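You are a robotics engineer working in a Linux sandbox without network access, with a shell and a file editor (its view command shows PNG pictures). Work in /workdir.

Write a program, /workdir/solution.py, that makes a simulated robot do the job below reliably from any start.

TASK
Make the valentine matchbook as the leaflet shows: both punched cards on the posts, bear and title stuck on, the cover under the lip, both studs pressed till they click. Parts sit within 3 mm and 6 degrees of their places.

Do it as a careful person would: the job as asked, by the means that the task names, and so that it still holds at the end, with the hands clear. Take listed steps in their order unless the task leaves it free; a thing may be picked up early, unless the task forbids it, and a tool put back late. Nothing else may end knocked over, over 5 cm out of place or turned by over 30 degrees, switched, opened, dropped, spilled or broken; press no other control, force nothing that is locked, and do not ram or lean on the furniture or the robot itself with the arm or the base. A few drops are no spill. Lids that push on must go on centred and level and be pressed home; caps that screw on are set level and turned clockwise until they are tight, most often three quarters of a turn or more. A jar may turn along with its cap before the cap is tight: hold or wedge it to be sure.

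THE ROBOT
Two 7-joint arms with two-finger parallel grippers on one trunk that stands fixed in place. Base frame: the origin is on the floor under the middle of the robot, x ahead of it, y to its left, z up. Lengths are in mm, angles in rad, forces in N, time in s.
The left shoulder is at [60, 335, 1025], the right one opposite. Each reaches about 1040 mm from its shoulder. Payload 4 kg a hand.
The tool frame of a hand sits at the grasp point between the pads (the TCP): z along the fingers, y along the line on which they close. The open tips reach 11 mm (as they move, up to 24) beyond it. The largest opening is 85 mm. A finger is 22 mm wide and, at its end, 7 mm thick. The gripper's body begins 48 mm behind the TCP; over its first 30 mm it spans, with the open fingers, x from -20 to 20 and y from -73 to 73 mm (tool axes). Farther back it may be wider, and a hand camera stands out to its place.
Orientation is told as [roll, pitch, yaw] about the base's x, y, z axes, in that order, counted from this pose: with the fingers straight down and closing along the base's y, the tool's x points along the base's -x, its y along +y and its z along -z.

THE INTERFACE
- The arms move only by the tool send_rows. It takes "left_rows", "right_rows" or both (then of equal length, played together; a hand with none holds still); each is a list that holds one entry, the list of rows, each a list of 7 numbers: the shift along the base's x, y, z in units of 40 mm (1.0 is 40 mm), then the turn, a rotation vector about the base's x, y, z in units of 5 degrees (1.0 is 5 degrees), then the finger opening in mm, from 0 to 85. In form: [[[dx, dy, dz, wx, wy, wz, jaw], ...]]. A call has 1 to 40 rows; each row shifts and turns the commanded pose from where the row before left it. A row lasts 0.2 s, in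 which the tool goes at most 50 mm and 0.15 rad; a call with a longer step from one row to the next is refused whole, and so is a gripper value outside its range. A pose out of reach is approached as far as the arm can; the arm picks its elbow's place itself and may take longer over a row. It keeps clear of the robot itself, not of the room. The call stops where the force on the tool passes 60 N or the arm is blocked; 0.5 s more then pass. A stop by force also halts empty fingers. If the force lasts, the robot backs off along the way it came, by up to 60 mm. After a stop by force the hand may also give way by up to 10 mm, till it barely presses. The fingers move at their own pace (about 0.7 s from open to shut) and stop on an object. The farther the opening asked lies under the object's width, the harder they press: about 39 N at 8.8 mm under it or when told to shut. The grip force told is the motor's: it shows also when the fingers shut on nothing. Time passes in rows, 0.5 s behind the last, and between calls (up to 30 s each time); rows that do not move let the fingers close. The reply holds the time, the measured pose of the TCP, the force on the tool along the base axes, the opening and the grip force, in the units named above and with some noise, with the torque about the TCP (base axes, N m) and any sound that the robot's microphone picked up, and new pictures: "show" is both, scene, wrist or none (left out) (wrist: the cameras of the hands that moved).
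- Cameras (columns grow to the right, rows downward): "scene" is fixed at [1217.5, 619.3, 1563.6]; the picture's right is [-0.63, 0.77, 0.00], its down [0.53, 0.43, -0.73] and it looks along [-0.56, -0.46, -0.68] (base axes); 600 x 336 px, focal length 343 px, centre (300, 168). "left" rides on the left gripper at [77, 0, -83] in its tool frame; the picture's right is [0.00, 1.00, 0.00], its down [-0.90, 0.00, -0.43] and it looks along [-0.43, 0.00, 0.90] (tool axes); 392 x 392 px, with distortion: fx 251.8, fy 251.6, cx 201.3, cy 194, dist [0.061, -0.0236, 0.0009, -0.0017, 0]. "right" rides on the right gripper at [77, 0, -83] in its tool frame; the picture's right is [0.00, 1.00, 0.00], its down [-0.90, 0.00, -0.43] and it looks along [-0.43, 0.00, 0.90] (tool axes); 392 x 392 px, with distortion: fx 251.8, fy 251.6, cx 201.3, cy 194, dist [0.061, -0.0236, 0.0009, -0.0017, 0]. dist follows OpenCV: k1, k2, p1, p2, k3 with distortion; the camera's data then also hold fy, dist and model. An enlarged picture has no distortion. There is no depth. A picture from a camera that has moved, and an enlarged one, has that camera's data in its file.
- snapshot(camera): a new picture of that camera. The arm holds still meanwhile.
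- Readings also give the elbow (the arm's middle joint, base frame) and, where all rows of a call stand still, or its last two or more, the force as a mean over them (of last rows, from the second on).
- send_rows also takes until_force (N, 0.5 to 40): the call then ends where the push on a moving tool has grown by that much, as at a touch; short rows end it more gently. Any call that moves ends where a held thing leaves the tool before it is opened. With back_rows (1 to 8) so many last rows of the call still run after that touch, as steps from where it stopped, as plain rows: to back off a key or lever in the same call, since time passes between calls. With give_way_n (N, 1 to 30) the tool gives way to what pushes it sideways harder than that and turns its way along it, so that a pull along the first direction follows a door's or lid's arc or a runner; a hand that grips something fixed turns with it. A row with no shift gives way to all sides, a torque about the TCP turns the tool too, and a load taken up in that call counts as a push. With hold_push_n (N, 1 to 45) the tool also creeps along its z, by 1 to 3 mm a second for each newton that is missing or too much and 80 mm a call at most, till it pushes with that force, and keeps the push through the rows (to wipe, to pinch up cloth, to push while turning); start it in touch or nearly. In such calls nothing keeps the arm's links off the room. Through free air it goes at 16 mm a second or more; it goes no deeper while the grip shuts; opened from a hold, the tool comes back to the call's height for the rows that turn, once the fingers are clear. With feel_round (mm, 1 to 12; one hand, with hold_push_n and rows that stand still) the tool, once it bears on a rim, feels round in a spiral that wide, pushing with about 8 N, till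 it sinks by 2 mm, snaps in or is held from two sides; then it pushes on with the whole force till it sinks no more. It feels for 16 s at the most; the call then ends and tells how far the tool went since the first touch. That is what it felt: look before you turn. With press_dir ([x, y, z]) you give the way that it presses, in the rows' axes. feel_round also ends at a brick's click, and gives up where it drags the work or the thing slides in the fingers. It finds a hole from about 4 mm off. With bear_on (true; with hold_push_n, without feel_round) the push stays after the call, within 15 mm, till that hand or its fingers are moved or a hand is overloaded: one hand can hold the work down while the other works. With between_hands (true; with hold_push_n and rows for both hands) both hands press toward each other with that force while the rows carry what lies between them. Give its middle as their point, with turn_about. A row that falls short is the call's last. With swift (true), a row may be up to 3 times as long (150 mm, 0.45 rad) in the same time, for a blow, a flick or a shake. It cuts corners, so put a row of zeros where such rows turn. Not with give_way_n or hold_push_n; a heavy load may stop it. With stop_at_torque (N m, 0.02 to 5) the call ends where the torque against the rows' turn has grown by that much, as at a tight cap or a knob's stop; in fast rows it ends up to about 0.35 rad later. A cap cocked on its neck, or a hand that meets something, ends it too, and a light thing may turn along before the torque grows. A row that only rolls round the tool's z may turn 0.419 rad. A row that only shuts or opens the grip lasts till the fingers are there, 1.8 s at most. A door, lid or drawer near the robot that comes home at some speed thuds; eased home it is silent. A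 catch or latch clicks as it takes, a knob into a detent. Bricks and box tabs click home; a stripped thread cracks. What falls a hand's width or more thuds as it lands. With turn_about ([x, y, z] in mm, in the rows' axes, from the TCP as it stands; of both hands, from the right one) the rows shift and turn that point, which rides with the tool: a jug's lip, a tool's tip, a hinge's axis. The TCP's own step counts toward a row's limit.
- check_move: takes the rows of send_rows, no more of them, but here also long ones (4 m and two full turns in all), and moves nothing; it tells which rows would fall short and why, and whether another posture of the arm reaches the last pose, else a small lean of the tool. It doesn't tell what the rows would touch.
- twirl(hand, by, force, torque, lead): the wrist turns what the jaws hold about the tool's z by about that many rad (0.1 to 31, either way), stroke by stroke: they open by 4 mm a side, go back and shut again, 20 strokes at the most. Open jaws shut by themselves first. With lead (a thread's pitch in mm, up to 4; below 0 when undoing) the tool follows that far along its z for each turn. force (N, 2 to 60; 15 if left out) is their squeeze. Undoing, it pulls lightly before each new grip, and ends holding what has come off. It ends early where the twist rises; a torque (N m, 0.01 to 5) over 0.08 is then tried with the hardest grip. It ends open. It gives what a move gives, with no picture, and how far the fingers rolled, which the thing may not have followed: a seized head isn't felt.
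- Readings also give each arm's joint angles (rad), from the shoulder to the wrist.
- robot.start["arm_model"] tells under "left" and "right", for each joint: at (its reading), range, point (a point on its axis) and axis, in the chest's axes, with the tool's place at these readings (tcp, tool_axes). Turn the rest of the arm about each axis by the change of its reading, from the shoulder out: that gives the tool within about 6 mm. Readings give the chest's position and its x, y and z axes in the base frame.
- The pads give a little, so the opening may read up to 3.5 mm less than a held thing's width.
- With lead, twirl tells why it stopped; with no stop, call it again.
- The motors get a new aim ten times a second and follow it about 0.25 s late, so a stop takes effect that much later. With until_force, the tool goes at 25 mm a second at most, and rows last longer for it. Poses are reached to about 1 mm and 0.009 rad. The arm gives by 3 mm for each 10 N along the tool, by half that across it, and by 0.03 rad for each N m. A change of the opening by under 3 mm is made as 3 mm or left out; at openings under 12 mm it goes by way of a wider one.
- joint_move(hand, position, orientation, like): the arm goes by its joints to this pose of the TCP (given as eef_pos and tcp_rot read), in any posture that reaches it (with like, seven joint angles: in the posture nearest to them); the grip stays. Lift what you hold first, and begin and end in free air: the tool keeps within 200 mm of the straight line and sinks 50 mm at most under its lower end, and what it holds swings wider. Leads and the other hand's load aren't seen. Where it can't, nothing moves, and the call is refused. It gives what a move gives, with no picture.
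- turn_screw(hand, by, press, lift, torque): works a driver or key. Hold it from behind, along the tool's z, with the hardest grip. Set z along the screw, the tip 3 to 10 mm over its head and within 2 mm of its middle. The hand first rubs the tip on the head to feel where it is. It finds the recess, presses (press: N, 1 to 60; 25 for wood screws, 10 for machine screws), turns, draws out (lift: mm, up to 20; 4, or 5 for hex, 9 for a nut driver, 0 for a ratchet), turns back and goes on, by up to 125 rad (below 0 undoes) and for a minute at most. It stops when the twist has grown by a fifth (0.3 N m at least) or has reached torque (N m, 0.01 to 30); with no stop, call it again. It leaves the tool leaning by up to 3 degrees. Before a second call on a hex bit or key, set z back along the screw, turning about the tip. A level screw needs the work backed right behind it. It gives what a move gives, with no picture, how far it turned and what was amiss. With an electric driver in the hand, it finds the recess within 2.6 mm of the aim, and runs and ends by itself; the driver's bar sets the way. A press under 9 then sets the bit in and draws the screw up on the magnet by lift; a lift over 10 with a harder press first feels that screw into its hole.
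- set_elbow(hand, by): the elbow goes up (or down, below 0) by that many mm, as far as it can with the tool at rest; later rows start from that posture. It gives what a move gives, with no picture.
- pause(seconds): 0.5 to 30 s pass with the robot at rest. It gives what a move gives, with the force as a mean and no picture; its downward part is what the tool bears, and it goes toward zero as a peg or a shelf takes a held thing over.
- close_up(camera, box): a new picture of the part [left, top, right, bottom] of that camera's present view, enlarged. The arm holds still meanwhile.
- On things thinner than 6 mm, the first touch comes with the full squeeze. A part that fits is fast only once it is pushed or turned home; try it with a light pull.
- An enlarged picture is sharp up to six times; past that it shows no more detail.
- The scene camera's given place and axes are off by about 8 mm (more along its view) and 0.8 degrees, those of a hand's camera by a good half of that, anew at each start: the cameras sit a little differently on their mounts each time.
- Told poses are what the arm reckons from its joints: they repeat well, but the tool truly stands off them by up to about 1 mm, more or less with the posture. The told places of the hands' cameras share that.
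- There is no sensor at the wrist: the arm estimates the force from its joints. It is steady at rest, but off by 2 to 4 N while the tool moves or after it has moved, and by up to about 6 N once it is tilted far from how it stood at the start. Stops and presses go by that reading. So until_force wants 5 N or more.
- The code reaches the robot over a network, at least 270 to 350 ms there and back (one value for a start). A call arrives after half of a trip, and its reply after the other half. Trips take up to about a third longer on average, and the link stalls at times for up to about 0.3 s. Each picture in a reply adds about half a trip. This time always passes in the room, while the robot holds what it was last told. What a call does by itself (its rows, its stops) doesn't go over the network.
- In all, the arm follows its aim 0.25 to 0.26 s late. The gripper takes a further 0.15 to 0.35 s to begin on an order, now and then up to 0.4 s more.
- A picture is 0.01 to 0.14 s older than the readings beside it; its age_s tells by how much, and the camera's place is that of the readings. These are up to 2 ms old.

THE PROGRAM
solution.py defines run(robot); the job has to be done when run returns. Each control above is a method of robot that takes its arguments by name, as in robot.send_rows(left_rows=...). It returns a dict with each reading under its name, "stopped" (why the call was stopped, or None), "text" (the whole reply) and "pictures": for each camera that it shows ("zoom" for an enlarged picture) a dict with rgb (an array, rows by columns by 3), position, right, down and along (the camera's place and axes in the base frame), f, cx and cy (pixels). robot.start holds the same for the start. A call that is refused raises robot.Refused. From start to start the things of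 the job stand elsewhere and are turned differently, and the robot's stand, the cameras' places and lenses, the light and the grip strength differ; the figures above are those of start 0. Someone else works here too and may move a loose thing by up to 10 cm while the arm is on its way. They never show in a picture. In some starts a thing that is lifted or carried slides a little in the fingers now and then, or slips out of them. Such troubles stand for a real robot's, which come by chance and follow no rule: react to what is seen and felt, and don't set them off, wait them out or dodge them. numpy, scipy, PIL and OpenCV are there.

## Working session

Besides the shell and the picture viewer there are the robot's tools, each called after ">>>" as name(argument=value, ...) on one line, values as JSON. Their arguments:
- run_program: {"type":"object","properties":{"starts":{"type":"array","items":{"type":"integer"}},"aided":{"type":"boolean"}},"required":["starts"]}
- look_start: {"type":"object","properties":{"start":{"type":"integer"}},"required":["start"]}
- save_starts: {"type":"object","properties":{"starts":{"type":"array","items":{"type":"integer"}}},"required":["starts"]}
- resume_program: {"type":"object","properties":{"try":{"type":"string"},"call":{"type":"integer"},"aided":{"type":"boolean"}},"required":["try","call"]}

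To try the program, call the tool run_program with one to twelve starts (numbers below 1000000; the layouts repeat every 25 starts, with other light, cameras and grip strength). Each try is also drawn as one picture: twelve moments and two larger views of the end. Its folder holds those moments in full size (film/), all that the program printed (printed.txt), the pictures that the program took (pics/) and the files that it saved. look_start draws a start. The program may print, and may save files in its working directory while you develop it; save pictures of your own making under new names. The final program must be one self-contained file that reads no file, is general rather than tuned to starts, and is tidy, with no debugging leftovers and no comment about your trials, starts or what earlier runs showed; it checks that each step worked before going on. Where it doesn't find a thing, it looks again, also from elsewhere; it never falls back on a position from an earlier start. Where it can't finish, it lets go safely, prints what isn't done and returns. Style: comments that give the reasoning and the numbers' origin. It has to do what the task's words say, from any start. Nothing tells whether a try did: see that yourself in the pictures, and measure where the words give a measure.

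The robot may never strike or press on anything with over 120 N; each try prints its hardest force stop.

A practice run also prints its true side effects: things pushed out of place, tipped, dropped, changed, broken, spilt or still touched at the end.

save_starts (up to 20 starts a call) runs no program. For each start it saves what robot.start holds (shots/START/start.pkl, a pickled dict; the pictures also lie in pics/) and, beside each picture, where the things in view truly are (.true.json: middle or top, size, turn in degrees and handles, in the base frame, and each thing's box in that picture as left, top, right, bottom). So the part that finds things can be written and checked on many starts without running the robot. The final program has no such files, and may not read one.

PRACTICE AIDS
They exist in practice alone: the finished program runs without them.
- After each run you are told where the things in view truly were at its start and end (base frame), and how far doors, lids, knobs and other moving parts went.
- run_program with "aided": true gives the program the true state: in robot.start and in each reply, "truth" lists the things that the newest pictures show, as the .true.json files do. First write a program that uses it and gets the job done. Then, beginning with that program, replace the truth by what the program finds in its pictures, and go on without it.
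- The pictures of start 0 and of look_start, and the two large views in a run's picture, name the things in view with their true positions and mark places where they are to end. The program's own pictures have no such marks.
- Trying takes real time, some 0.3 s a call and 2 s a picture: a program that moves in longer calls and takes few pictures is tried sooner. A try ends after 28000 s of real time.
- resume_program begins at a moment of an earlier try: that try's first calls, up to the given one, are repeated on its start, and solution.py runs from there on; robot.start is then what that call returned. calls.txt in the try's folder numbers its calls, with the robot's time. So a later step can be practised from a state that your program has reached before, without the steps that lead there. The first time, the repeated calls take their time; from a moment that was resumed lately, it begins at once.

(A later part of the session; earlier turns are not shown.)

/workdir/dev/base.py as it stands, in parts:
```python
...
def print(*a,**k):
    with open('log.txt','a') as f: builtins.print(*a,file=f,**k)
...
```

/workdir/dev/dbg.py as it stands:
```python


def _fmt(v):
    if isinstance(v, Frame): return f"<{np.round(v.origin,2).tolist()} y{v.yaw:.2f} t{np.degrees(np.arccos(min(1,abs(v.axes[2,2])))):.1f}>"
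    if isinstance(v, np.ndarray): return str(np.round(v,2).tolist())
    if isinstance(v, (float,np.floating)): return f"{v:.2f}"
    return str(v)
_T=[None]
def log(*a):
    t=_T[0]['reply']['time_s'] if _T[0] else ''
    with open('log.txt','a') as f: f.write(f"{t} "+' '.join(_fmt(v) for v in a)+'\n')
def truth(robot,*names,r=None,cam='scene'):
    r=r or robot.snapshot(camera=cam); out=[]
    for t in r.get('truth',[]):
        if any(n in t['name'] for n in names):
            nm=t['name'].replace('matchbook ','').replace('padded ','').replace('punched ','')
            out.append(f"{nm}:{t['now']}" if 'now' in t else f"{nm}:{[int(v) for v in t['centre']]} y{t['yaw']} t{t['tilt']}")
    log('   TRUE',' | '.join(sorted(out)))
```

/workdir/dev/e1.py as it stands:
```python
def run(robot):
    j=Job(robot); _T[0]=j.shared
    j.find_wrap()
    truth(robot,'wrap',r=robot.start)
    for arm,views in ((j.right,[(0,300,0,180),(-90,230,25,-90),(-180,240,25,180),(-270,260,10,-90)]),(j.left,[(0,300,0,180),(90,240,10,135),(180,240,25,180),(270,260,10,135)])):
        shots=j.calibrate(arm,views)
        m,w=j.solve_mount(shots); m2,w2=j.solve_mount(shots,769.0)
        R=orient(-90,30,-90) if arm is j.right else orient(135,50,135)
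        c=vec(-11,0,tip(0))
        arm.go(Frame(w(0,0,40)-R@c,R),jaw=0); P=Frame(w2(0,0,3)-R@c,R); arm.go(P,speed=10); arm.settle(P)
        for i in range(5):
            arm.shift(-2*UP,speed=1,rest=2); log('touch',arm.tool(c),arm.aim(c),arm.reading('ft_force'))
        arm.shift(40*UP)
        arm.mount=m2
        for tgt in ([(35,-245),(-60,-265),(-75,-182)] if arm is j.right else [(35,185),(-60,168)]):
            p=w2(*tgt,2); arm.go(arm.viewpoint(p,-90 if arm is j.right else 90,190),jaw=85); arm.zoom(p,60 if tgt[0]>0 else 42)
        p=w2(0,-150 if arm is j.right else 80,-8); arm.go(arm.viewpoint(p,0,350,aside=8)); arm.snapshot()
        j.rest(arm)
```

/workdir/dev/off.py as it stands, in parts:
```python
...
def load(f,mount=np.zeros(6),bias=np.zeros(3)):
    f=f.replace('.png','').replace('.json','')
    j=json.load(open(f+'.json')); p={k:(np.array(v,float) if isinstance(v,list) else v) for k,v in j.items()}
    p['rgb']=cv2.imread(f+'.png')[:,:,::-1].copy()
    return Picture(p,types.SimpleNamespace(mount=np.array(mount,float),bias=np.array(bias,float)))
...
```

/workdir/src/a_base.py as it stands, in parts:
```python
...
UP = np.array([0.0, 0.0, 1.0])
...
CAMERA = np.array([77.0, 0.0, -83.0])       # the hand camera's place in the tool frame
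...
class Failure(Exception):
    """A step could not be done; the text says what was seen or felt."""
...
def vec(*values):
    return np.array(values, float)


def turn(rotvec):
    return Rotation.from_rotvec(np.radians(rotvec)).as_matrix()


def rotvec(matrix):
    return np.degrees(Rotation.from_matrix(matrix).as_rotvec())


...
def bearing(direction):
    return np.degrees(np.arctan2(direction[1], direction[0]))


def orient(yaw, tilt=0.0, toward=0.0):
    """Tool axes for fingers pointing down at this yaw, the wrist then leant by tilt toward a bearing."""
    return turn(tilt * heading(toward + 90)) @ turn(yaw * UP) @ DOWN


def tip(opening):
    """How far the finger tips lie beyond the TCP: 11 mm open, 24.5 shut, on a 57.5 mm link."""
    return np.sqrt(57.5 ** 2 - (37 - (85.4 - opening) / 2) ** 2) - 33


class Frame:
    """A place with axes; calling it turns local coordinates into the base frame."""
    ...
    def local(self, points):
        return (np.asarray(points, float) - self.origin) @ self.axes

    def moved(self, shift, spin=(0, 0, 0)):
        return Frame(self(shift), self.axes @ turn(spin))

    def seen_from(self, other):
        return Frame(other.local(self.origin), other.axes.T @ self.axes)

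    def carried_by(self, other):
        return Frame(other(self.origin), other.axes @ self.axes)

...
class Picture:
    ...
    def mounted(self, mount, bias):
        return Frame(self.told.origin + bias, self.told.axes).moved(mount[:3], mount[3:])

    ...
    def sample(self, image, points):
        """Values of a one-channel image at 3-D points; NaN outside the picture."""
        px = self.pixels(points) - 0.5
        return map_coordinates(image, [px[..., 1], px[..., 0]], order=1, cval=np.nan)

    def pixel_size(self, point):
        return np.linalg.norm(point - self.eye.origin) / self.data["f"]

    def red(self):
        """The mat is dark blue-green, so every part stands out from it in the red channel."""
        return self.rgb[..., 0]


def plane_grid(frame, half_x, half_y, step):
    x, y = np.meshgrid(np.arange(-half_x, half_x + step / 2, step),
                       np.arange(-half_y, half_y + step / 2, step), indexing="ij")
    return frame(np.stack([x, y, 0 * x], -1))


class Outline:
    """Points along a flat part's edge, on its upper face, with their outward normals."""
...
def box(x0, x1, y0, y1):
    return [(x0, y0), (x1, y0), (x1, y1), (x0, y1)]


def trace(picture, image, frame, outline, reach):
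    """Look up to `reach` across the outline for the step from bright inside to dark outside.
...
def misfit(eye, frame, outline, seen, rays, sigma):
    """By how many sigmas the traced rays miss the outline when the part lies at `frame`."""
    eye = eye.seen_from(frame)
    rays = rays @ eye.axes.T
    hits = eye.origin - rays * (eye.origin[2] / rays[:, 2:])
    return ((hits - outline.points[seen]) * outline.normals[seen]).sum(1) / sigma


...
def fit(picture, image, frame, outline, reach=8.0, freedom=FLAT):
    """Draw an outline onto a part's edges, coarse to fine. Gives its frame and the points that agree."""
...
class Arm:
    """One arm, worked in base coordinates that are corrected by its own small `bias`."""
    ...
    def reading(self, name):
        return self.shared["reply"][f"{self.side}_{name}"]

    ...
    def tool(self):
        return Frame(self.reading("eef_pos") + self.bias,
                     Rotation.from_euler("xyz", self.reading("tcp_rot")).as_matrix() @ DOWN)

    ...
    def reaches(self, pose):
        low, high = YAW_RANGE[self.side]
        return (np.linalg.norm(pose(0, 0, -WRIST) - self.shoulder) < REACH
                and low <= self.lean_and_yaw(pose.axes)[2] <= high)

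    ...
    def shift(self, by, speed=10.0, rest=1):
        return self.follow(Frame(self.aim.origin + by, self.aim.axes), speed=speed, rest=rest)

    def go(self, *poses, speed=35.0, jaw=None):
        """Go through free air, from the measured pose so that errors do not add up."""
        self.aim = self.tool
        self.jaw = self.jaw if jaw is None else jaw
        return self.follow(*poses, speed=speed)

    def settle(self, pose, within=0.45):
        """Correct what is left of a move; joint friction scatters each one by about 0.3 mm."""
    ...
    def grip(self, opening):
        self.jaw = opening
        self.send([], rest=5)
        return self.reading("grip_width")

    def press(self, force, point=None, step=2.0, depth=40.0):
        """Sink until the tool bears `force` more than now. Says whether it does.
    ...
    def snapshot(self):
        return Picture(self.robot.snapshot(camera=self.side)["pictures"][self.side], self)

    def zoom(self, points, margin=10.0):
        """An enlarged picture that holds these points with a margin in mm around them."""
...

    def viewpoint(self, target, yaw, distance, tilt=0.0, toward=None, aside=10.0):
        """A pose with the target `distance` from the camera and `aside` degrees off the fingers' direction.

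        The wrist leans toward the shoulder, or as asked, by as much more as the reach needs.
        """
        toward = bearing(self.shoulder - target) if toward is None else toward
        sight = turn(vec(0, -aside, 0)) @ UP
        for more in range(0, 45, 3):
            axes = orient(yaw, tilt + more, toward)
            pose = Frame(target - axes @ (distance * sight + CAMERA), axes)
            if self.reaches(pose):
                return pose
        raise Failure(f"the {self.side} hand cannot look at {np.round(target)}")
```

View /workdir/runs/026_start16/film.png

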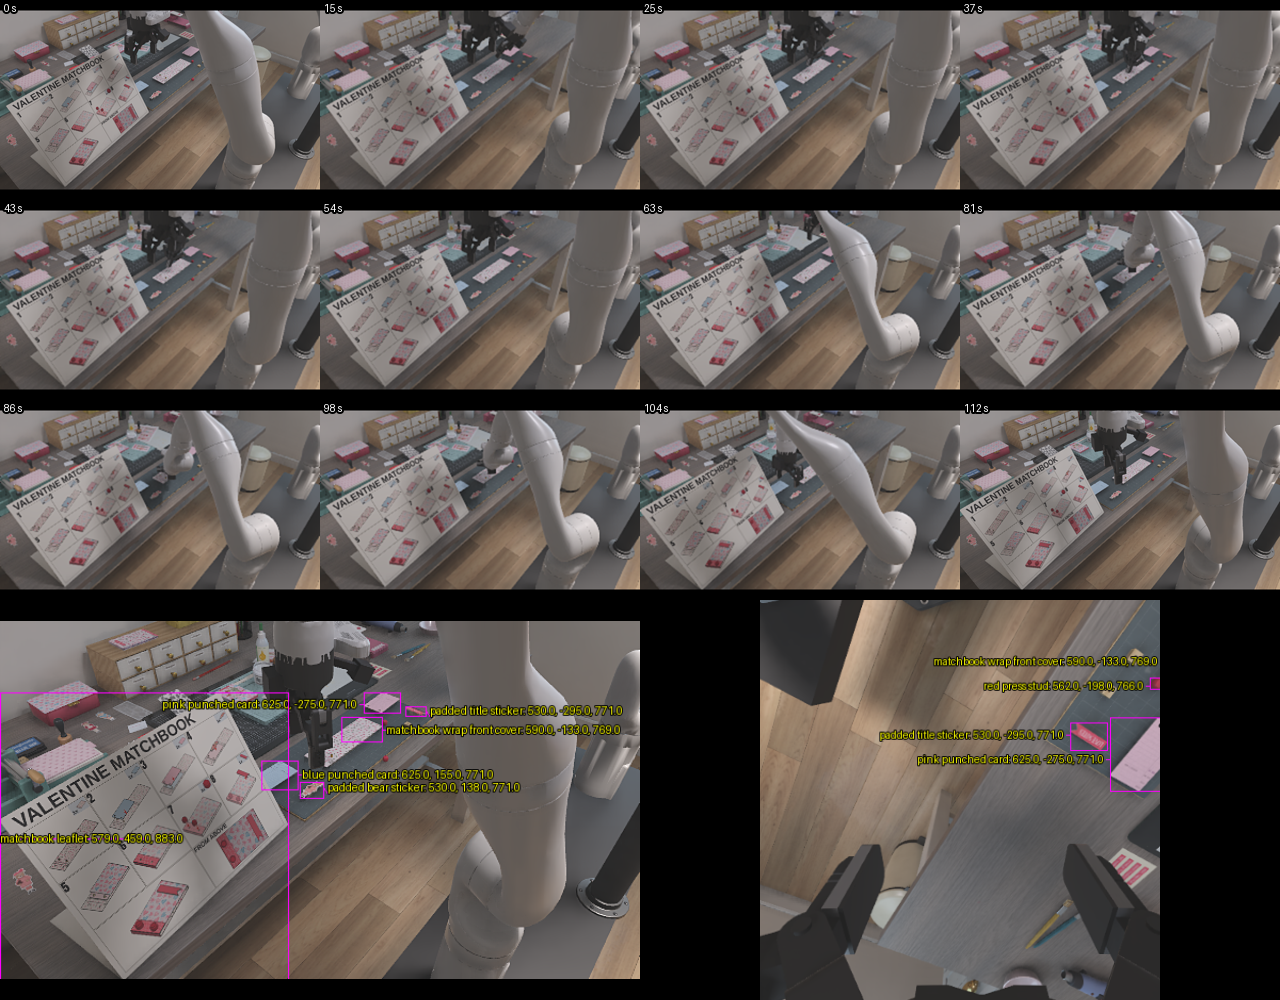

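```bash
cd /workdir; python3 - <<'E'
import re
s=open('src/a_base.py').read()
# viewpoint moves to the Job, where the obstacles are known
s=s[:s.index('    def viewpoint(')].rstrip()+'\n'
open('src/a_base.py','w').write(s)
E
rm src/b_job.py
cat > src/b_kit.py <<'E'


# ---------------------------------------------------------------- the kit

WRAP_Z = 769.0                              # first guess of the wrap's height; each hand then feels it
MAT, TABLE = -11.0, -19.0                   # heights under the wrap's upper face
WRAP = Outline(box(-35, 35, -147, 82), 1.0, spacing=3)
POSTS, POST_TOP = ((18, 43), (-18, 43)), 6.6
HOLDERS, HOLDER_TOP = ((-75, -160), (-75, -205)), 3.0
CARD = Outline(box(-29, 29, -48, 48), 1.2, holes=[(-18, 41, 3), (18, 41, 3)])
TITLE = Outline([(-28, -7), (28, -7), (28, 7), (-28, 7), (-20.4, 0)], 2.0)
BEAR = Outline([(-7.5, -32), (-2.8, -31.5), (-0.5, -29), (6.8, -28.1), (8.2, -26), (8.5, -23), (11.2, -19.8),
                (10.6, -18.3), (7.8, -17.8), (7.4, -13), (12.4, -4.6), (12.7, -0.7), (9, 5.1), (9.4, 15.5),
                (5.2, 16.9), (4.6, 26.1), (6, 30.4), (4.2, 32.1), (-0.8, 30.3), (-5.9, 32.2), (-7.6, 30.3),
                (-5.9, 25.6), (-6.2, 17.1), (-9.4, 15.8), (-9.4, 3.7), (-12, 0.9), (-12.8, -2.3), (-9.4, -10.8),
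                (-6.8, -13.1), (-7.4, -18.1), (-11.2, -21.9), (-9.2, -24.3), (-10, -26), (-9.4, -30.5)], 2.4)

# Boxes (x0, x1, y0, y1, top) that a hand keeps out of: table, board, the craft things behind it,
# and the slanting leaflet stand on its left as four steps.
ROOM = [(-160, 900, -900, 900, TABLE), (-105, 95, -300, 240, MAT), (150, 900, -900, 900, 40),
        (-170, 60, 255, 750, 40), (-130, 60, 255, 750, 115), (-90, 60, 255, 750, 190), (-50, 60, 255, 750, 250)]


class Part:
    """A flat part: where on the board to look first, where it belongs, and how wide it is between the fingers."""

    def __init__(self, name, outline, bed, place, width):
        self.name, self.outline, self.bed, self.place, self.width = name, outline, bed, place, width
        self.frame = self.face = None


def hand_balls(opening):
    """Points and balls (x, y, z, radius) that stand for fingers, links, body, camera and wrist, in the tool frame."""
    end, half = tip(opening), opening / 2
    fingers = [(x, side * (half + out), end - back, 0) for x in (-11, -4, 4, 11) for side in (-1, 1)
               for out, back in ((0, 0), (7, 0), (7, 6), (14, 12), (14, 24))]
    links = [(0, side * (half / 2 + 30), -30, 18) for side in (-1, 1)]
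    body = [(0, y, -63, 24) for y in (-50, -17, 17, 50)]
    return np.array(fingers + links + body + [(77, 0, -95, 25)] + [(0, 0, z, 46) for z in range(-125, -310, -45)])


def clearance(pose, opening, boxes):
    """The least distance between a hand and boxes that stand on the ground; pose and boxes share one frame."""
    balls, boxes = hand_balls(opening), np.array(boxes, float)
    x, y, z = pose(balls[:, :3]).T[..., None]
    gaps = np.stack([np.maximum(boxes[:, 0] - x, x - boxes[:, 1]), np.maximum(boxes[:, 2] - y, y - boxes[:, 3]),
                     z - boxes[:, 4]])
    distance = np.linalg.norm(np.maximum(gaps, 0), axis=0) + np.minimum(gaps.max(0), 0)
    return (distance - balls[:, 3:]).min()


def posed(anchor, axes, point):
    """The pose that brings a point of the tool (anchor) to a point of the room."""
    return Frame(point - axes @ anchor, axes)


def raised(pose, by):
    return Frame(pose.origin + by * UP, pose.axes)


def pinch(point, axes, opening, depth):
    """The pose in which the pads close round `point` and their lowest corner is `depth` under it."""
    slope = axes[2, 0]
    low = np.clip(25 * slope, -11, 11)      # the more the hand leans, the nearer its low corner the pad bears
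    return posed(vec(-low, 0, tip(opening)), axes, point - UP * (depth - (11 - abs(low)) * abs(slope)))


def paint(corners, size, step, yaw):
    """A polygon as a mask on a square plane_grid, turned by yaw."""
    corners = np.array(corners)[:, :2] @ turn(yaw * UP)[:2, :2].T
    mask = np.zeros((int(2 * size / step + 1.5),) * 2, np.uint8)
    cv2.fillPoly(mask, [np.round(((corners + size) / step)[:, ::-1] * 16).astype(np.int32)], 1, shift=4)
    return mask


def flatten(picture, image, frame, half_x, half_y, step):
    """A plane as seen from straight above; what is out of view gets the picture's median."""
    blur = max(0.5, 0.4 * step / picture.pixel_size(frame.origin))
    flat = picture.sample(cv2.GaussianBlur(image, (0, 0), blur), plane_grid(frame, half_x, half_y, step))
    return np.nan_to_num(flat, nan=np.median(image)).astype(np.float32)


def search(picture, image, around, half, outline, yaws, step=2.0, rim=8.0):
    """Where on a plane a bright shape with a dark rim fits best. Gives its frame and the correlation."""
    size = np.ceil((np.linalg.norm(outline.corners, axis=1).max() + rim) / step) * step
    flat = flatten(picture, image, around, half[0] + size, half[1] + size, step)
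    disc = cv2.getStructuringElement(cv2.MORPH_ELLIPSE, (int(2 * rim / step) + 1,) * 2)
    best = (around, -1.0)
    for yaw in yaws:
        shape = paint(outline.corners, size, step, yaw)
        score = cv2.matchTemplate(flat, shape.astype(np.float32), cv2.TM_CCOEFF_NORMED,
                                  mask=cv2.dilate(shape, disc).astype(np.float32))
        score = np.where(np.abs(score) <= 1, score, 0)
        i, j = np.unravel_index(score.argmax(), score.shape)
        if score[i, j] > best[1]:
            best = (around.moved(vec(i * step - half[0], j * step - half[1], 0), yaw * UP), float(score[i, j]))
    return best
E
cat > src/c_job.py <<'E'


# ---------------------------------------------------------------- the job

CORNER = vec(-11, 0, tip(0))                # the low corner of shut fingers when the camera is on the upper side
CALIBRATION_VIEWS = {                       # yaw, distance, lean, bearing of the lean, place along the wrap
    "right": [(0, 300, 0, 180, -60), (-90, 220, 25, -90, 0), (-180, 240, 25, 180, -30), (-270, 260, 10, -90, -60)],
    "left": [(0, 300, 0, 180, 0), (90, 230, 10, 135, -60), (180, 240, 25, 180, -30), (270, 260, 10, 135, -30)]}


class Bench:
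    """The two arms at the board: getting about, and finding the wrap."""

    def __init__(self, robot):
        self.shared = {"reply": robot.start, "snaps": 0}
        self.left, self.right = Arm(robot, "left", self.shared), Arm(robot, "right", self.shared)
        self.board = self.book = None       # the wrap where it first lay, and where it lies now

    def free(self, arm, pose, opening, boxes=(), margin=1.0):
        return arm.reaches(pose) and clearance(pose.seen_from(self.board), opening, ROOM + list(boxes)) > margin

    def gate(self):
        """The left hand's way in and out, in front of the leaflet stand."""
        return Frame(self.board(-150, 130, 220), orient(70))

    def travel(self, arm, pose, jaw=None, height=55.0):
        """Go up, over and down, with the finger tips at least `height` over the wrap on the way."""
        here, level = arm.tool, self.board.origin[2] + height + 24
        path = [raised(here, level - here.origin[2])] if here.origin[2] < level else []
        if arm is self.left and (self.board.local(here.origin)[1] > 260) != (self.board.local(pose.origin)[1] > 260):
            path.append(self.gate())
        if pose.origin[2] < level:
            path.append(raised(pose, level - pose.origin[2]))
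        if arm.go(*path, pose, jaw=jaw):
            raise Failure(f"the {arm.side} hand met something on its way")

    def rest(self, arm, jaw=None):
        side = 1 if arm is self.left else -1
        self.travel(arm, Frame((380, self.board.origin[1] + side * 350, 1060), orient(side * 60)), jaw)

    def viewpoint(self, arm, target, yaw, distance, lean=0.0, toward=None, aside=10.0):
        """A pose with the target `distance` from the camera and `aside` degrees off the fingers' direction.

        The wrist leans toward the shoulder, or as asked, by as much more as reach and room need.
        """
        toward = bearing(arm.shoulder - target) if toward is None else toward
        anchor = CAMERA + distance * (turn(vec(0, -aside, 0)) @ UP)
        for more, swing in itertools.product(range(0, 45, 3), (0, -25, 25)):
            pose = posed(anchor, orient(yaw, lean + more, toward + swing), target)
            if self.free(arm, pose, 85, margin=12):
                return pose
        raise Failure(f"the {arm.side} hand cannot look at {np.round(target)}")

    def find_wrap(self):
        """Find the long bright wrap on the dark board, from high above."""
        self.left.go(Frame((380, 280, 1100), orient(0)))
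        for y in (-60, -200, 60):
            self.right.go(Frame((500, y, 1090), orient(0, 15, 180)))
            picture = self.right.snapshot()
            frame, score = search(picture, picture.red(), Frame((640, y, WRAP_Z)), (159, 219), WRAP,
                                  range(-24, 25, 3), step=3, rim=18)
            frame, agree = fit(picture, picture.red(), frame, WRAP)
            log("wrap coarse", frame, score, agree.mean())
            if score > 0.7 and agree.mean() > 0.6:
                self.book = self.board = frame
                return
        raise Failure("the wrap is not to be seen on the table")

    def calibrate(self, arm):
        """Find how the camera sits on its mount, from views of the wrap and a touch. Gives the wrap's frame."""
        shots = []
        for yaw, distance, lean, toward, y in CALIBRATION_VIEWS[arm.side]:
            self.travel(arm, self.viewpoint(arm, self.book(0, y, 0), yaw, distance, lean, toward, aside=18), jaw=85)
            picture = arm.zoom(self.book(WRAP.corners), margin=18)
            frame, agree = fit(picture, picture.red(), self.book, WRAP, 14, vec(20, 20, 5, 0.5, 0.5, 5))
            log("view", arm.side, yaw, frame, agree.mean())
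            if agree.mean() > 0.45:
                shots.append((picture, trace(picture, picture.red(), frame, WRAP, 2.0)))
        if len(shots) < 3:
            raise Failure(f"the {arm.side} camera does not show the wrap well enough")
        seen = self.solve_mount(shots, self.book, 20.0)[1]
        axes = orient(-90, 30, -90) if arm is self.right else orient(135, 50, 135)
        self.travel(arm, posed(CORNER, axes, seen(0, -10, 7)), jaw=0)
        if not arm.press(5, depth=20):
            raise Failure("the wrap is not felt where it is seen")
        height = arm.tool(CORNER)[2] + 0.3  # pad and card give that much under 5 N
        log("felt", seen, height, arm.reading("ft_force"))
        arm.shift(15 * UP)
        arm.mount, wrap = self.solve_mount(shots, raised(seen, height - seen.origin[2]), 0.1)
        return wrap

    @staticmethod
    def solve_mount(shots, guess, height_error):
        # Unknowns: the mount (3 mm, 0.3 degrees), the wrap, and the arm's own error in each view (0.4 mm, 0.05 degrees).
        spread = np.r_[[3] * 3, [0.3] * 3, 20, 20, height_error, 5, ([0.4] * 3 + [0.05] * 3) * len(shots)]

        def wrap(c):
            return guess.level().moved(c[6:9], c[9] * UP)

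        def errors(c):
            return np.concatenate([misfit(p.mounted(c[:6] + own, 0), wrap(c), WRAP, *edges)
                                   for (p, edges), own in zip(shots, c[10:].reshape(-1, 6))])

        c = np.zeros(len(spread))
        for weigh in (lambda r: r / 3, tamed):
            c = least_squares(lambda c: np.r_[weigh(errors(c)), c / spread], c, x_scale=spread, method="lm").x
        log("mount", c[:6], wrap(c), "rms", np.median(np.abs(errors(c))))
        return c[:6], wrap(c)

    def set_up(self):
        """Find the wrap and bring both hands to agree on where it is."""
        self.find_wrap()
        self.rest(self.left)
        self.book = self.board = self.calibrate(self.right)
        self.rest(self.right)
        self.left.bias = self.book.origin - self.calibrate(self.left).origin
        self.rest(self.left)
E
cat >> dev/dbg.py <<'E'
import json as _json
def _enc(v):
    if isinstance(v,Frame): return {'F':[v.origin.tolist(),v.axes.tolist()]}
    if isinstance(v,np.ndarray): return {'A':v.tolist()}
    return v
def _dec(v):
    if isinstance(v,dict) and 'F' in v: return Frame(v['F'][0],np.array(v['F'][1]))
    if isinstance(v,dict) and 'A' in v: return np.array(v['A'])
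    return v
def checkpoint(j,name):
    st={'name':name,'time':j.shared['reply']['time_s'],'job':{k:_enc(v) for k,v in vars(j).items() if isinstance(v,(Frame,np.ndarray,float,int))},
        **{a.side:{k:_enc(getattr(a,k)) for k in('mount','bias','jaw','aim')} for a in(j.left,j.right)},
        'lens':{a.side:{k:(v.tolist() if isinstance(v,np.ndarray) else v) for k,v in a.lens.items() if k!='rgb'} for a in(j.left,j.right)}}
    with open('state.jsonl','a') as f: f.write(_json.dumps(st)+'\n')
    log('CHECKPOINT',name)
def restore(robot,cls,st):
    if not robot.start.get('pictures'): robot.start['pictures']={}
    for s in('left','right'): robot.start['pictures'][s]=dict(st['lens'][s],rgb=np.zeros((392,392,3),np.uint8))
    j=cls(robot); _T[0]=j.shared
    for k,v in st['job'].items(): setattr(j,k,_dec(v))
    for a in(j.left,j.right):
        for k,v in st[a.side].items(): setattr(a,k,_dec(v))
    return j
def hinges(robot,tag=''):
    r=robot.snapshot(camera='scene'); T={t['name']:t for t in r.get('truth',[])}
    for c in('left','right'):
        if not all('matchbook wrap '+n in T for n in('spine','front cover','foot fold','lip')):
            T.update({t['name']:t for t in robot.snapshot(camera=c).get('truth',[])})
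    g=lambda n:T.get('matchbook wrap '+n,{}).get('now'); w=T.get('matchbook wrap',{})
    log(f"   HINGE {tag} spine {g('spine')} cover {g('front cover')} foot {g('foot fold')} lip {g('lip')} | {w.get('centre')} y{w.get('yaw')} t{w.get('tilt')}")
E
cat > dev/build.sh <<'E'
#!/bin/bash
# build.sh [experiment] [run checkpoint]: the latter two embed a saved state and print the call to resume from
cd /workdir; cat src/*.py dev/dbg.py ${1:-dev/e1.py} > solution.py
if [ -n "$2" ]; then python3 - "$2" "$3" <<'P'
import sys,json,glob,re
d=glob.glob(f'/workdir/runs/{sys.argv[1]}*')[0]
st=[s for s in map(json.loads,open(d+'/state.jsonl')) if s['name']==sys.argv[2]][-1]
open('/workdir/solution.py','a').write(f'\nSTATE={st!r}\n')
print(d,st['time']); print(''.join(l for l in open(d+'/calls.txt') if f"{st['time']}" in l)[:400])
P
fi
python3 -m py_compile solution.py && python3 -m pyflakes solution.py 2>/dev/null; true
E
head -5 runs/026_start16/calls.txt | cut -c1-200; python3 -m pyflakes --version
```

```text
1 1.7 s send_rows
2 3.7 s send_rows
3 4.0 s snapshot
4 6.5 s send_rows
5 6.8 s close_up
python3.13: No module named pyflakes
```

```bash
cd /workdir; python3 - <<'E'
s=open('src/a_base.py').read()
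s=s.replace('''        return self.rgb[..., 0]
''','''        return self.rgb[..., 0]

    def likeness(self, points):
        """Brightest where the colour is that found at these points. Shadows count a third as much as hue."""
        own = [np.nanmedian(self.sample(self.rgb[..., k], points)) for k in range(3)]
        change = cv2.GaussianBlur(self.rgb, (0, 0), 0.8) - np.nan_to_num(own).astype(np.float32)
        return -np.linalg.norm(change - 0.67 * change.mean(2, keepdims=True), axis=2)
''')
open('src/a_base.py','w').write(s)
E
cat > src/d_parts.py <<'E'


class Parts(Bench):
    """Taking the flat parts from their little stands and putting them on the book."""

    def find_book(self, picture, outline=WRAP):
        """Measure the wrap anew: it lies loose and creeps when it is touched."""
        frame, agree = fit(picture, picture.red(), self.book, outline, 5, vec(5, 5, 1, 0.2, 0.2, 3))
        log("book", frame, agree.sum(), rotvec(frame.axes))
        if agree.sum() < 25:
            raise Failure("the wrap is no longer where it was")
        self.book = frame.level()
        return frame

    def choose_grip(self, part, grips, depth):
        """The first of these grips (arm, point, axes) that is free both at the part and at its place."""
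        for arm, point, axes in grips:
            poses = [pinch(f(point), f.axes @ axes, part.width, depth) for f in (part.frame, self.book.moved(part.place))]
            if all(self.free(arm, raised(pose, up), part.width + 12) for pose in poses for up in (0, 25)):
                return arm, point, axes
        raise Failure(f"no hand can carry the {part.name} from where it lies")

    def locate(self, arm, part):
        picture = arm.zoom(part.frame(part.outline.corners), margin=12)
        frame, score = search(picture, picture.red(), part.frame, (10, 10), part.outline, range(-8, 9, 4), step=1, rim=4)
        frame, agree = fit(picture, picture.red(), frame, part.outline, 3, vec(9, 9, 1, 0.3, 0.3, 9))
        log("locate", part.name, frame.seen_from(self.board), score, agree.mean())
        if score < 0.5 or agree.mean() < 0.45:
            return None
        part.frame = frame.level()
        return picture

    def take(self, part, grips, depth):
        """Pinch a part by its edges and lift it. Gives the arm and the part's frame in the tool's."""
        part.frame = self.board.moved(vec(*part.bed, part.outline.thickness + 1))
        arm, point, axes = self.choose_grip(part, grips, depth)

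        def pose():
            return pinch(part.frame(point), part.frame.axes @ axes, part.width, depth)

        self.travel(arm, raised(pose(), 25), jaw=part.width + 14)
        if self.locate(arm, part) is None:
            raise Failure(f"the {part.name} is not on its stand")
        arm.go(raised(pose(), 6), speed=10)
        arm.go(pose(), speed=3)
        arm.settle(pose(), within=0.6)
        arm.grip(part.width - 3)
        log("gripped", arm.side, arm.reading("grip_width"), arm.reading("grasp_force"), arm.tool.seen_from(pose()))
        held = part.frame.seen_from(arm.tool)
        arm.shift(25 * UP, speed=8)
        return arm, held

    def card_in_hand(self, arm, held, picture):
        guess = held.carried_by(arm.tool)
        image = picture.likeness(plane_grid(guess.moved((0, 22, 0)), 20, 12, 2))
        frame, agree = fit(picture, image, guess, CARD, 3, vec(0.5, 3, 0.5, 2, 0.5, 1))
        log("in hand", frame.seen_from(guess), rotvec(frame.seen_from(guess).axes), agree.mean())
        return frame.seen_from(arm.tool)

    def card_grips(self):
        """Across the card's width; upright if the reach allows, else leant toward the shoulder."""
        for lean, y in itertools.product((0, 10, 20, 30), (0, -10, -20, -30)):
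            yield self.right, vec(0, y, 0), orient(-90, lean, -90)
            yield self.left, vec(0, y, 0), orient(90, lean, 90)

    def thread_card(self, part, miss=(0, 0, 0)):
        depth = 3.8
        arm, held = self.take(part, self.card_grips(), depth)
        self.card_in_hand(arm, held, arm.zoom(held.carried_by(arm.tool)(CARD.corners)))

        def pose(top):
            return Frame((0, 0, 0)).seen_from(held).carried_by(self.book.moved(vec(*part.place[:2], top) + miss))

        self.travel(arm, pose(POST_TOP + 8))
        arm.settle(pose(POST_TOP + 8), within=1.0)
        picture = arm.zoom(self.book([(-35, 82, 0), (35, 82, 0), (-30, 10, 15), (30, 10, 15)]), margin=6)
        self.find_book(picture)
        held = self.card_in_hand(arm, held, picture)
        arm.go(pose(POST_TOP + 3), speed=2)
        arm.settle(pose(POST_TOP + 3), within=0.35)
        log("above", arm.tool.seen_from(pose(POST_TOP + 3)), arm.support)
        low = part.place[2] - CARD.thickness + depth + 0.5
        arm.go(pose(low), speed=1)
        log("down", arm.tool.seen_from(pose(low)), arm.support)
        picture = arm.zoom(self.book([(-35, 82, 0), (35, 82, 0), (-30, 10, 15), (30, 10, 15)]), margin=6)
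        self.find_book(picture)
        self.card_in_hand(arm, held, picture)
        arm.grip(part.width + 7)
        arm.shift(25 * UP, speed=8)
        picture = arm.zoom(self.book([(-35, 82, 0), (35, 82, 0), (-30, -46, 0), (30, -46, 0)]), margin=6)
        self.find_book(picture)
        self.card_in_hand(arm, self.book.moved(part.place).seen_from(arm.tool), picture)
        return arm


BLUE = dict(name="blue card", outline=CARD, bed=(35, 185), place=(0, 2, 1.2), width=58)
PINK = dict(name="pink card", outline=CARD, bed=(35, -245), place=(0, 2, 2.4), width=58)
E
cat > dev/e1.py <<'E'
def run(robot):
    j=Parts(robot); _T[0]=j.shared
    j.set_up(); checkpoint(j,'setup')
    truth(robot,'wrap',r=robot.start)
    arm=j.thread_card(Part(**BLUE)); truth(robot,'punched',cam=arm.side)
    if arm is j.left: j.rest(arm)
    checkpoint(j,'blue')
    arm=j.thread_card(Part(**PINK)); truth(robot,'punched',cam=arm.side)
    j.rest(arm); checkpoint(j,'pink')
E
dev/build.sh; cat > /tmp/t.py <<'E'
exec(open('/workdir/dev/off.py').read())
class R: pass
import pickle
r=R(); r.start=pickle.load(open('/workdir/shots/0/start.pkl','rb'))
j=Parts(r)
for x in (590,640,690):
  for y in (-130,-80,-30,20,70):
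    j.book=j.board=Frame((x,y,769)); out=[]
    for P in (BLUE,PINK):
        p=Part(**P); p.frame=j.board.moved(vec(*p.bed,2))
        try:
            a,pt,ax=j.choose_grip(p,j.card_grips(),3.8); out.append((a.side,pt[1],round(np.degrees(np.arcsin(ax[2,0])))))
        except Failure as e: out.append(str(e))
    for arm in (j.left,j.right):
        for yaw,d,l,t,yy in CALIBRATION_VIEWS[arm.side]:
            try: j.viewpoint(arm,j.book(0,yy,0),yaw,d,l,t,18)
            except Failure as e: out.append((arm.side,yaw))
    print(x,y,out)
E
python3 /tmp/t.py
```

```text
590 -130 [('left', np.float64(0.0), 0), ('right', np.float64(0.0), 0)]
590 -80 [('left', np.float64(0.0), 0), ('right', np.float64(0.0), 0)]
590 -30 [('left', np.float64(0.0), 0), ('right', np.float64(0.0), 0)]
590 20 [('left', np.float64(0.0), 0), ('right', np.float64(0.0), 0)]
590 70 [('left', np.float64(0.0), 0), ('right', np.float64(0.0), 0)]
640 -130 [('right', np.float64(-20.0), 10), ('right', np.float64(0.0), 0)]
640 -80 [('left', np.float64(0.0), 0), ('right', np.float64(0.0), 0)]
640 -30 [('left', np.float64(0.0), 0), ('right', np.float64(0.0), 0)]
640 20 [('left', np.float64(0.0), 0), ('right', np.float64(0.0), 0)]
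640 70 [('left', np.float64(0.0), 0), ('right', np.float64(0.0), 0)]
690 -130 [('right', np.float64(-20.0), 20), ('right', np.float64(0.0), 0)]
690 -80 [('right', np.float64(-10.0), 30), ('right', np.float64(0.0), 0)]
690 -30 [('left', np.float64(-20.0), 10), ('right', np.float64(0.0), 0)]
690 20 [('left', np.float64(0.0), 0), ('right', np.float64(-20.0), 0)]
690 70 [('left', np.float64(0.0), 0), ('right', np.float64(-20.0), 10)]
```

>>> run_program(starts=[0,14,16], aided=true)

```text
start 0: the program ran to its end; ended at 159 s after 83 calls; force stops 0; side effects: none; picture: runs/027_start0/film.png
truly, at the start (base frame, mm): blue punched card middle [675.0, 155.0, 771.0], turned 178.0 degrees; pink punched card middle [675.0, -275.0, 771.0], turned -178.0 degrees; padded bear sticker middle [580.0, 139.0, 771.0], turned -180.0 degrees; padded title sticker middle [580.0, -295.0, 771.0], turned -180.0 degrees; red press stud middle [496.0, -331.0, 757.0], turned -90.0 degrees; red press stud middle [743.0, -141.0, 758.0], turned -2.0 degrees; matchbook wrap lip middle [640.0, 41.0, 768.0], turned to 0.0 degrees (shut 90.0, open 0.0); matchbook wrap front cover middle [640.0, -133.0, 768.0], turned to -0.0 degrees (shut 90.0, open 0.0); matchbook wrap foot fold middle [640.0, 26.0, 768.0], turned to 0.0 degrees (shut 90.0, open 0.0); matchbook wrap spine middle [640.0, -85.0, 768.0], turned to -0.0 degrees (shut 90.0, open 0.0); matchbook wrap middle [640.0, -30.0, 768.0], turned -180.0 degrees; grey project board middle [635.0, -60.0, 760.0], turned -90.0 degrees
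truly, at the end (base frame, mm): blue punched card middle [640.0, -27.0, 770.0], turned -179.0 degrees; pink punched card middle [639.0, -28.0, 771.0], turned -180.0 degrees; padded bear sticker middle [580.0, 139.0, 771.0], turned 180.0 degrees; padded title sticker middle [580.0, -295.0, 771.0], turned 180.0 degrees; red press stud middle [496.0, -331.0, 757.0], turned -90.0 degrees; matchbook leaflet middle [635.0, 478.0, 883.0], turned -95.0 degrees
truly, parts that move: matchbook wrap lip turns from 90 (shut) to 0 (open) degrees: 0 at the start, 0 to 0 on the way, 0 at the end; matchbook wrap front cover turns from 90 (shut) to 0 (open) degrees: -0 at the start, -0 to -0 on the way, -0 at the end; matchbook wrap foot fold turns from 90 (shut) to 0 (open) degrees: 0 at the start, 0 to 0.1 on the way, 0.1 at the end; matchbook wrap spine turns from 90 (shut) to 0 (open) degrees: -0 at the start, -0 to 0.2 on the way, 0.2 at the end

start 14: the program ran to its end; ended at 156 s after 78 calls; force stops 0; side effects: none; picture: runs/027_start14/film.png
truly, at the start (base frame, mm): blue punched card middle [725.0, 55.0, 771.0], turned 178.0 degrees; pink punched card middle [725.0, -375.0, 771.0], turned -178.0 degrees; padded bear sticker middle [630.0, 38.0, 771.0], turned 180.0 degrees; padded title sticker middle [630.0, -395.0, 771.0], turned 180.0 degrees; red press stud middle [797.0, -336.0, 758.0], turned -55.0 degrees; red press stud middle [620.0, -85.0, 766.0], turned 143.0 degrees; matchbook wrap front cover middle [690.0, -233.0, 768.0], turned to -0.0 degrees (shut 90.0, open 0.0); matchbook wrap spine middle [690.0, -186.0, 768.0], turned to -0.0 degrees (shut 90.0, open 0.0); grey project board middle [685.0, -160.0, 760.0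], turned -90.0 degrees; matchbook wrap middle [690.0, -130.0, 768.0], turned 180.0 degrees; matchbook wrap foot fold middle [690.0, -74.0, 768.0], turned to 0.0 degrees (shut 90.0, open 0.0); matchbook wrap lip middle [690.0, -59.0, 768.0], turned to 0.0 degrees (shut 90.0, open 0.0); matchbook leaflet middle [686.0, 386.0, 883.0], turned -88.0 degrees
truly, at the end (base frame, mm): blue punched card middle [689.0, -130.0, 770.0], turned 180.0 degrees; pink punched card middle [690.0, -131.0, 774.0], turned -179.0 degrees; padded bear sticker middle [630.0, 38.0, 771.0], turned 180.0 degrees; padded title sticker middle [630.0, -395.0, 771.0], turned 180.0 degrees; red press stud middle [620.0, -85.0, 766.0], turned 143.0 degrees; matchbook leaflet middle [686.0, 386.0, 883.0], turned -88.0 degrees
truly, parts that move: matchbook wrap front cover turns from 90 (shut) to 0 (open) degrees: -0 at the start, -0 to -0 on the way, -0 at the end; matchbook wrap spine turns from 90 (shut) to 0 (open) degrees: -0 at the start, -0 to 0.2 on the way, 0.2 at the end; matchbook wrap foot fold turns from 90 (shut) to 0 (open) degrees: 0 at the start, 0 to 1 on the way, 1 at the end; matchbook wrap lip turns from 90 (shut) to 0 (open) degrees: 0 at the start, 0 to 0 on the way, 0 at the end

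start 16: the program ran to its end; ended at 158 s after 82 calls; force stops 0; side effects: none; picture: runs/027_start16/film.png
truly, at the start (base frame, mm): blue punched card middle [625.0, 155.0, 771.0], turned 178.0 degrees; pink punched card middle [625.0, -275.0, 771.0], turned -178.0 degrees; padded bear sticker middle [530.0, 138.0, 771.0], turned 180.0 degrees; padded title sticker middle [530.0, -295.0, 771.0], turned 180.0 degrees; red press stud middle [562.0, -198.0, 766.0], turned -81.0 degrees; red press stud middle [476.0, -76.0, 758.0], turned 137.0 degrees; matchbook wrap front cover middle [590.0, -133.0, 768.0], turned to -0.0 degrees (shut 90.0, open 0.0); matchbook leaflet middle [573.0, 442.0, 883.0], turned -87.0 degrees; matchbook wrap spine middle [590.0, -86.0, 768.0], turned to -0.0 degrees (shut 90.0, open 0.0); grey project board middle [585.0, -60.0, 760.0], turned -90.0 degrees; matchbook wrap middle [590.0, -30.0, 768.0], turned 180.0 degrees; matchbook wrap foot fold middle [590.0, 26.0, 768.0], turned to 0.0 degrees (shut 90.0, open 0.0); matchbook wrap lip middle [590.0, 41.0, 768.0], turned to 0.0 degrees (shut 90.0, open 0.0); floral card scrap middle [786.0, -204.0, 756.0], turned -92.0 degrees; word sticker middle [746.0, -455.0, 751.0], turned -90.0 degrees
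truly, at the end (base frame, mm): blue punched card middle [586.0, -31.0, 773.0], turned -180.0 degrees; pink punched card middle [586.0, -30.0, 774.0], turned -180.0 degrees; padded bear sticker middle [530.0, 138.0, 771.0], turned 180.0 degrees; padded title sticker middle [530.0, -295.0, 771.0], turned 180.0 degrees; red press stud middle [562.0, -198.0, 766.0], turned -81.0 degrees; red press stud middle [476.0, -76.0, 758.0], turned 137.0 degrees; matchbook leaflet middle [573.0, 442.0, 883.0], turned -87.0 degrees; matchbook wrap front cover middle [586.0, -134.0, 769.0], turned to -0.1 degrees (shut 90.0, open 0.0)
truly, parts that move: matchbook wrap front cover turns from 90 (shut) to 0 (open) degrees: -0 at the start, -0.1 to -0 on the way, -0.1 at the end; matchbook wrap spine turns from 90 (shut) to 0 (open) degrees: -0 at the start, -0 to 0.7 on the way, 0.3 at the end; matchbook wrap foot fold turns from 90 (shut) to 0 (open) degrees: 0 at the start, 0 to 1.2 on the way, 1.1 at the end; matchbook wrap lip turns from 90 (shut) to 0 (open) degrees: 0 at the start, 0 to 0 on the way, 0 at the end
```

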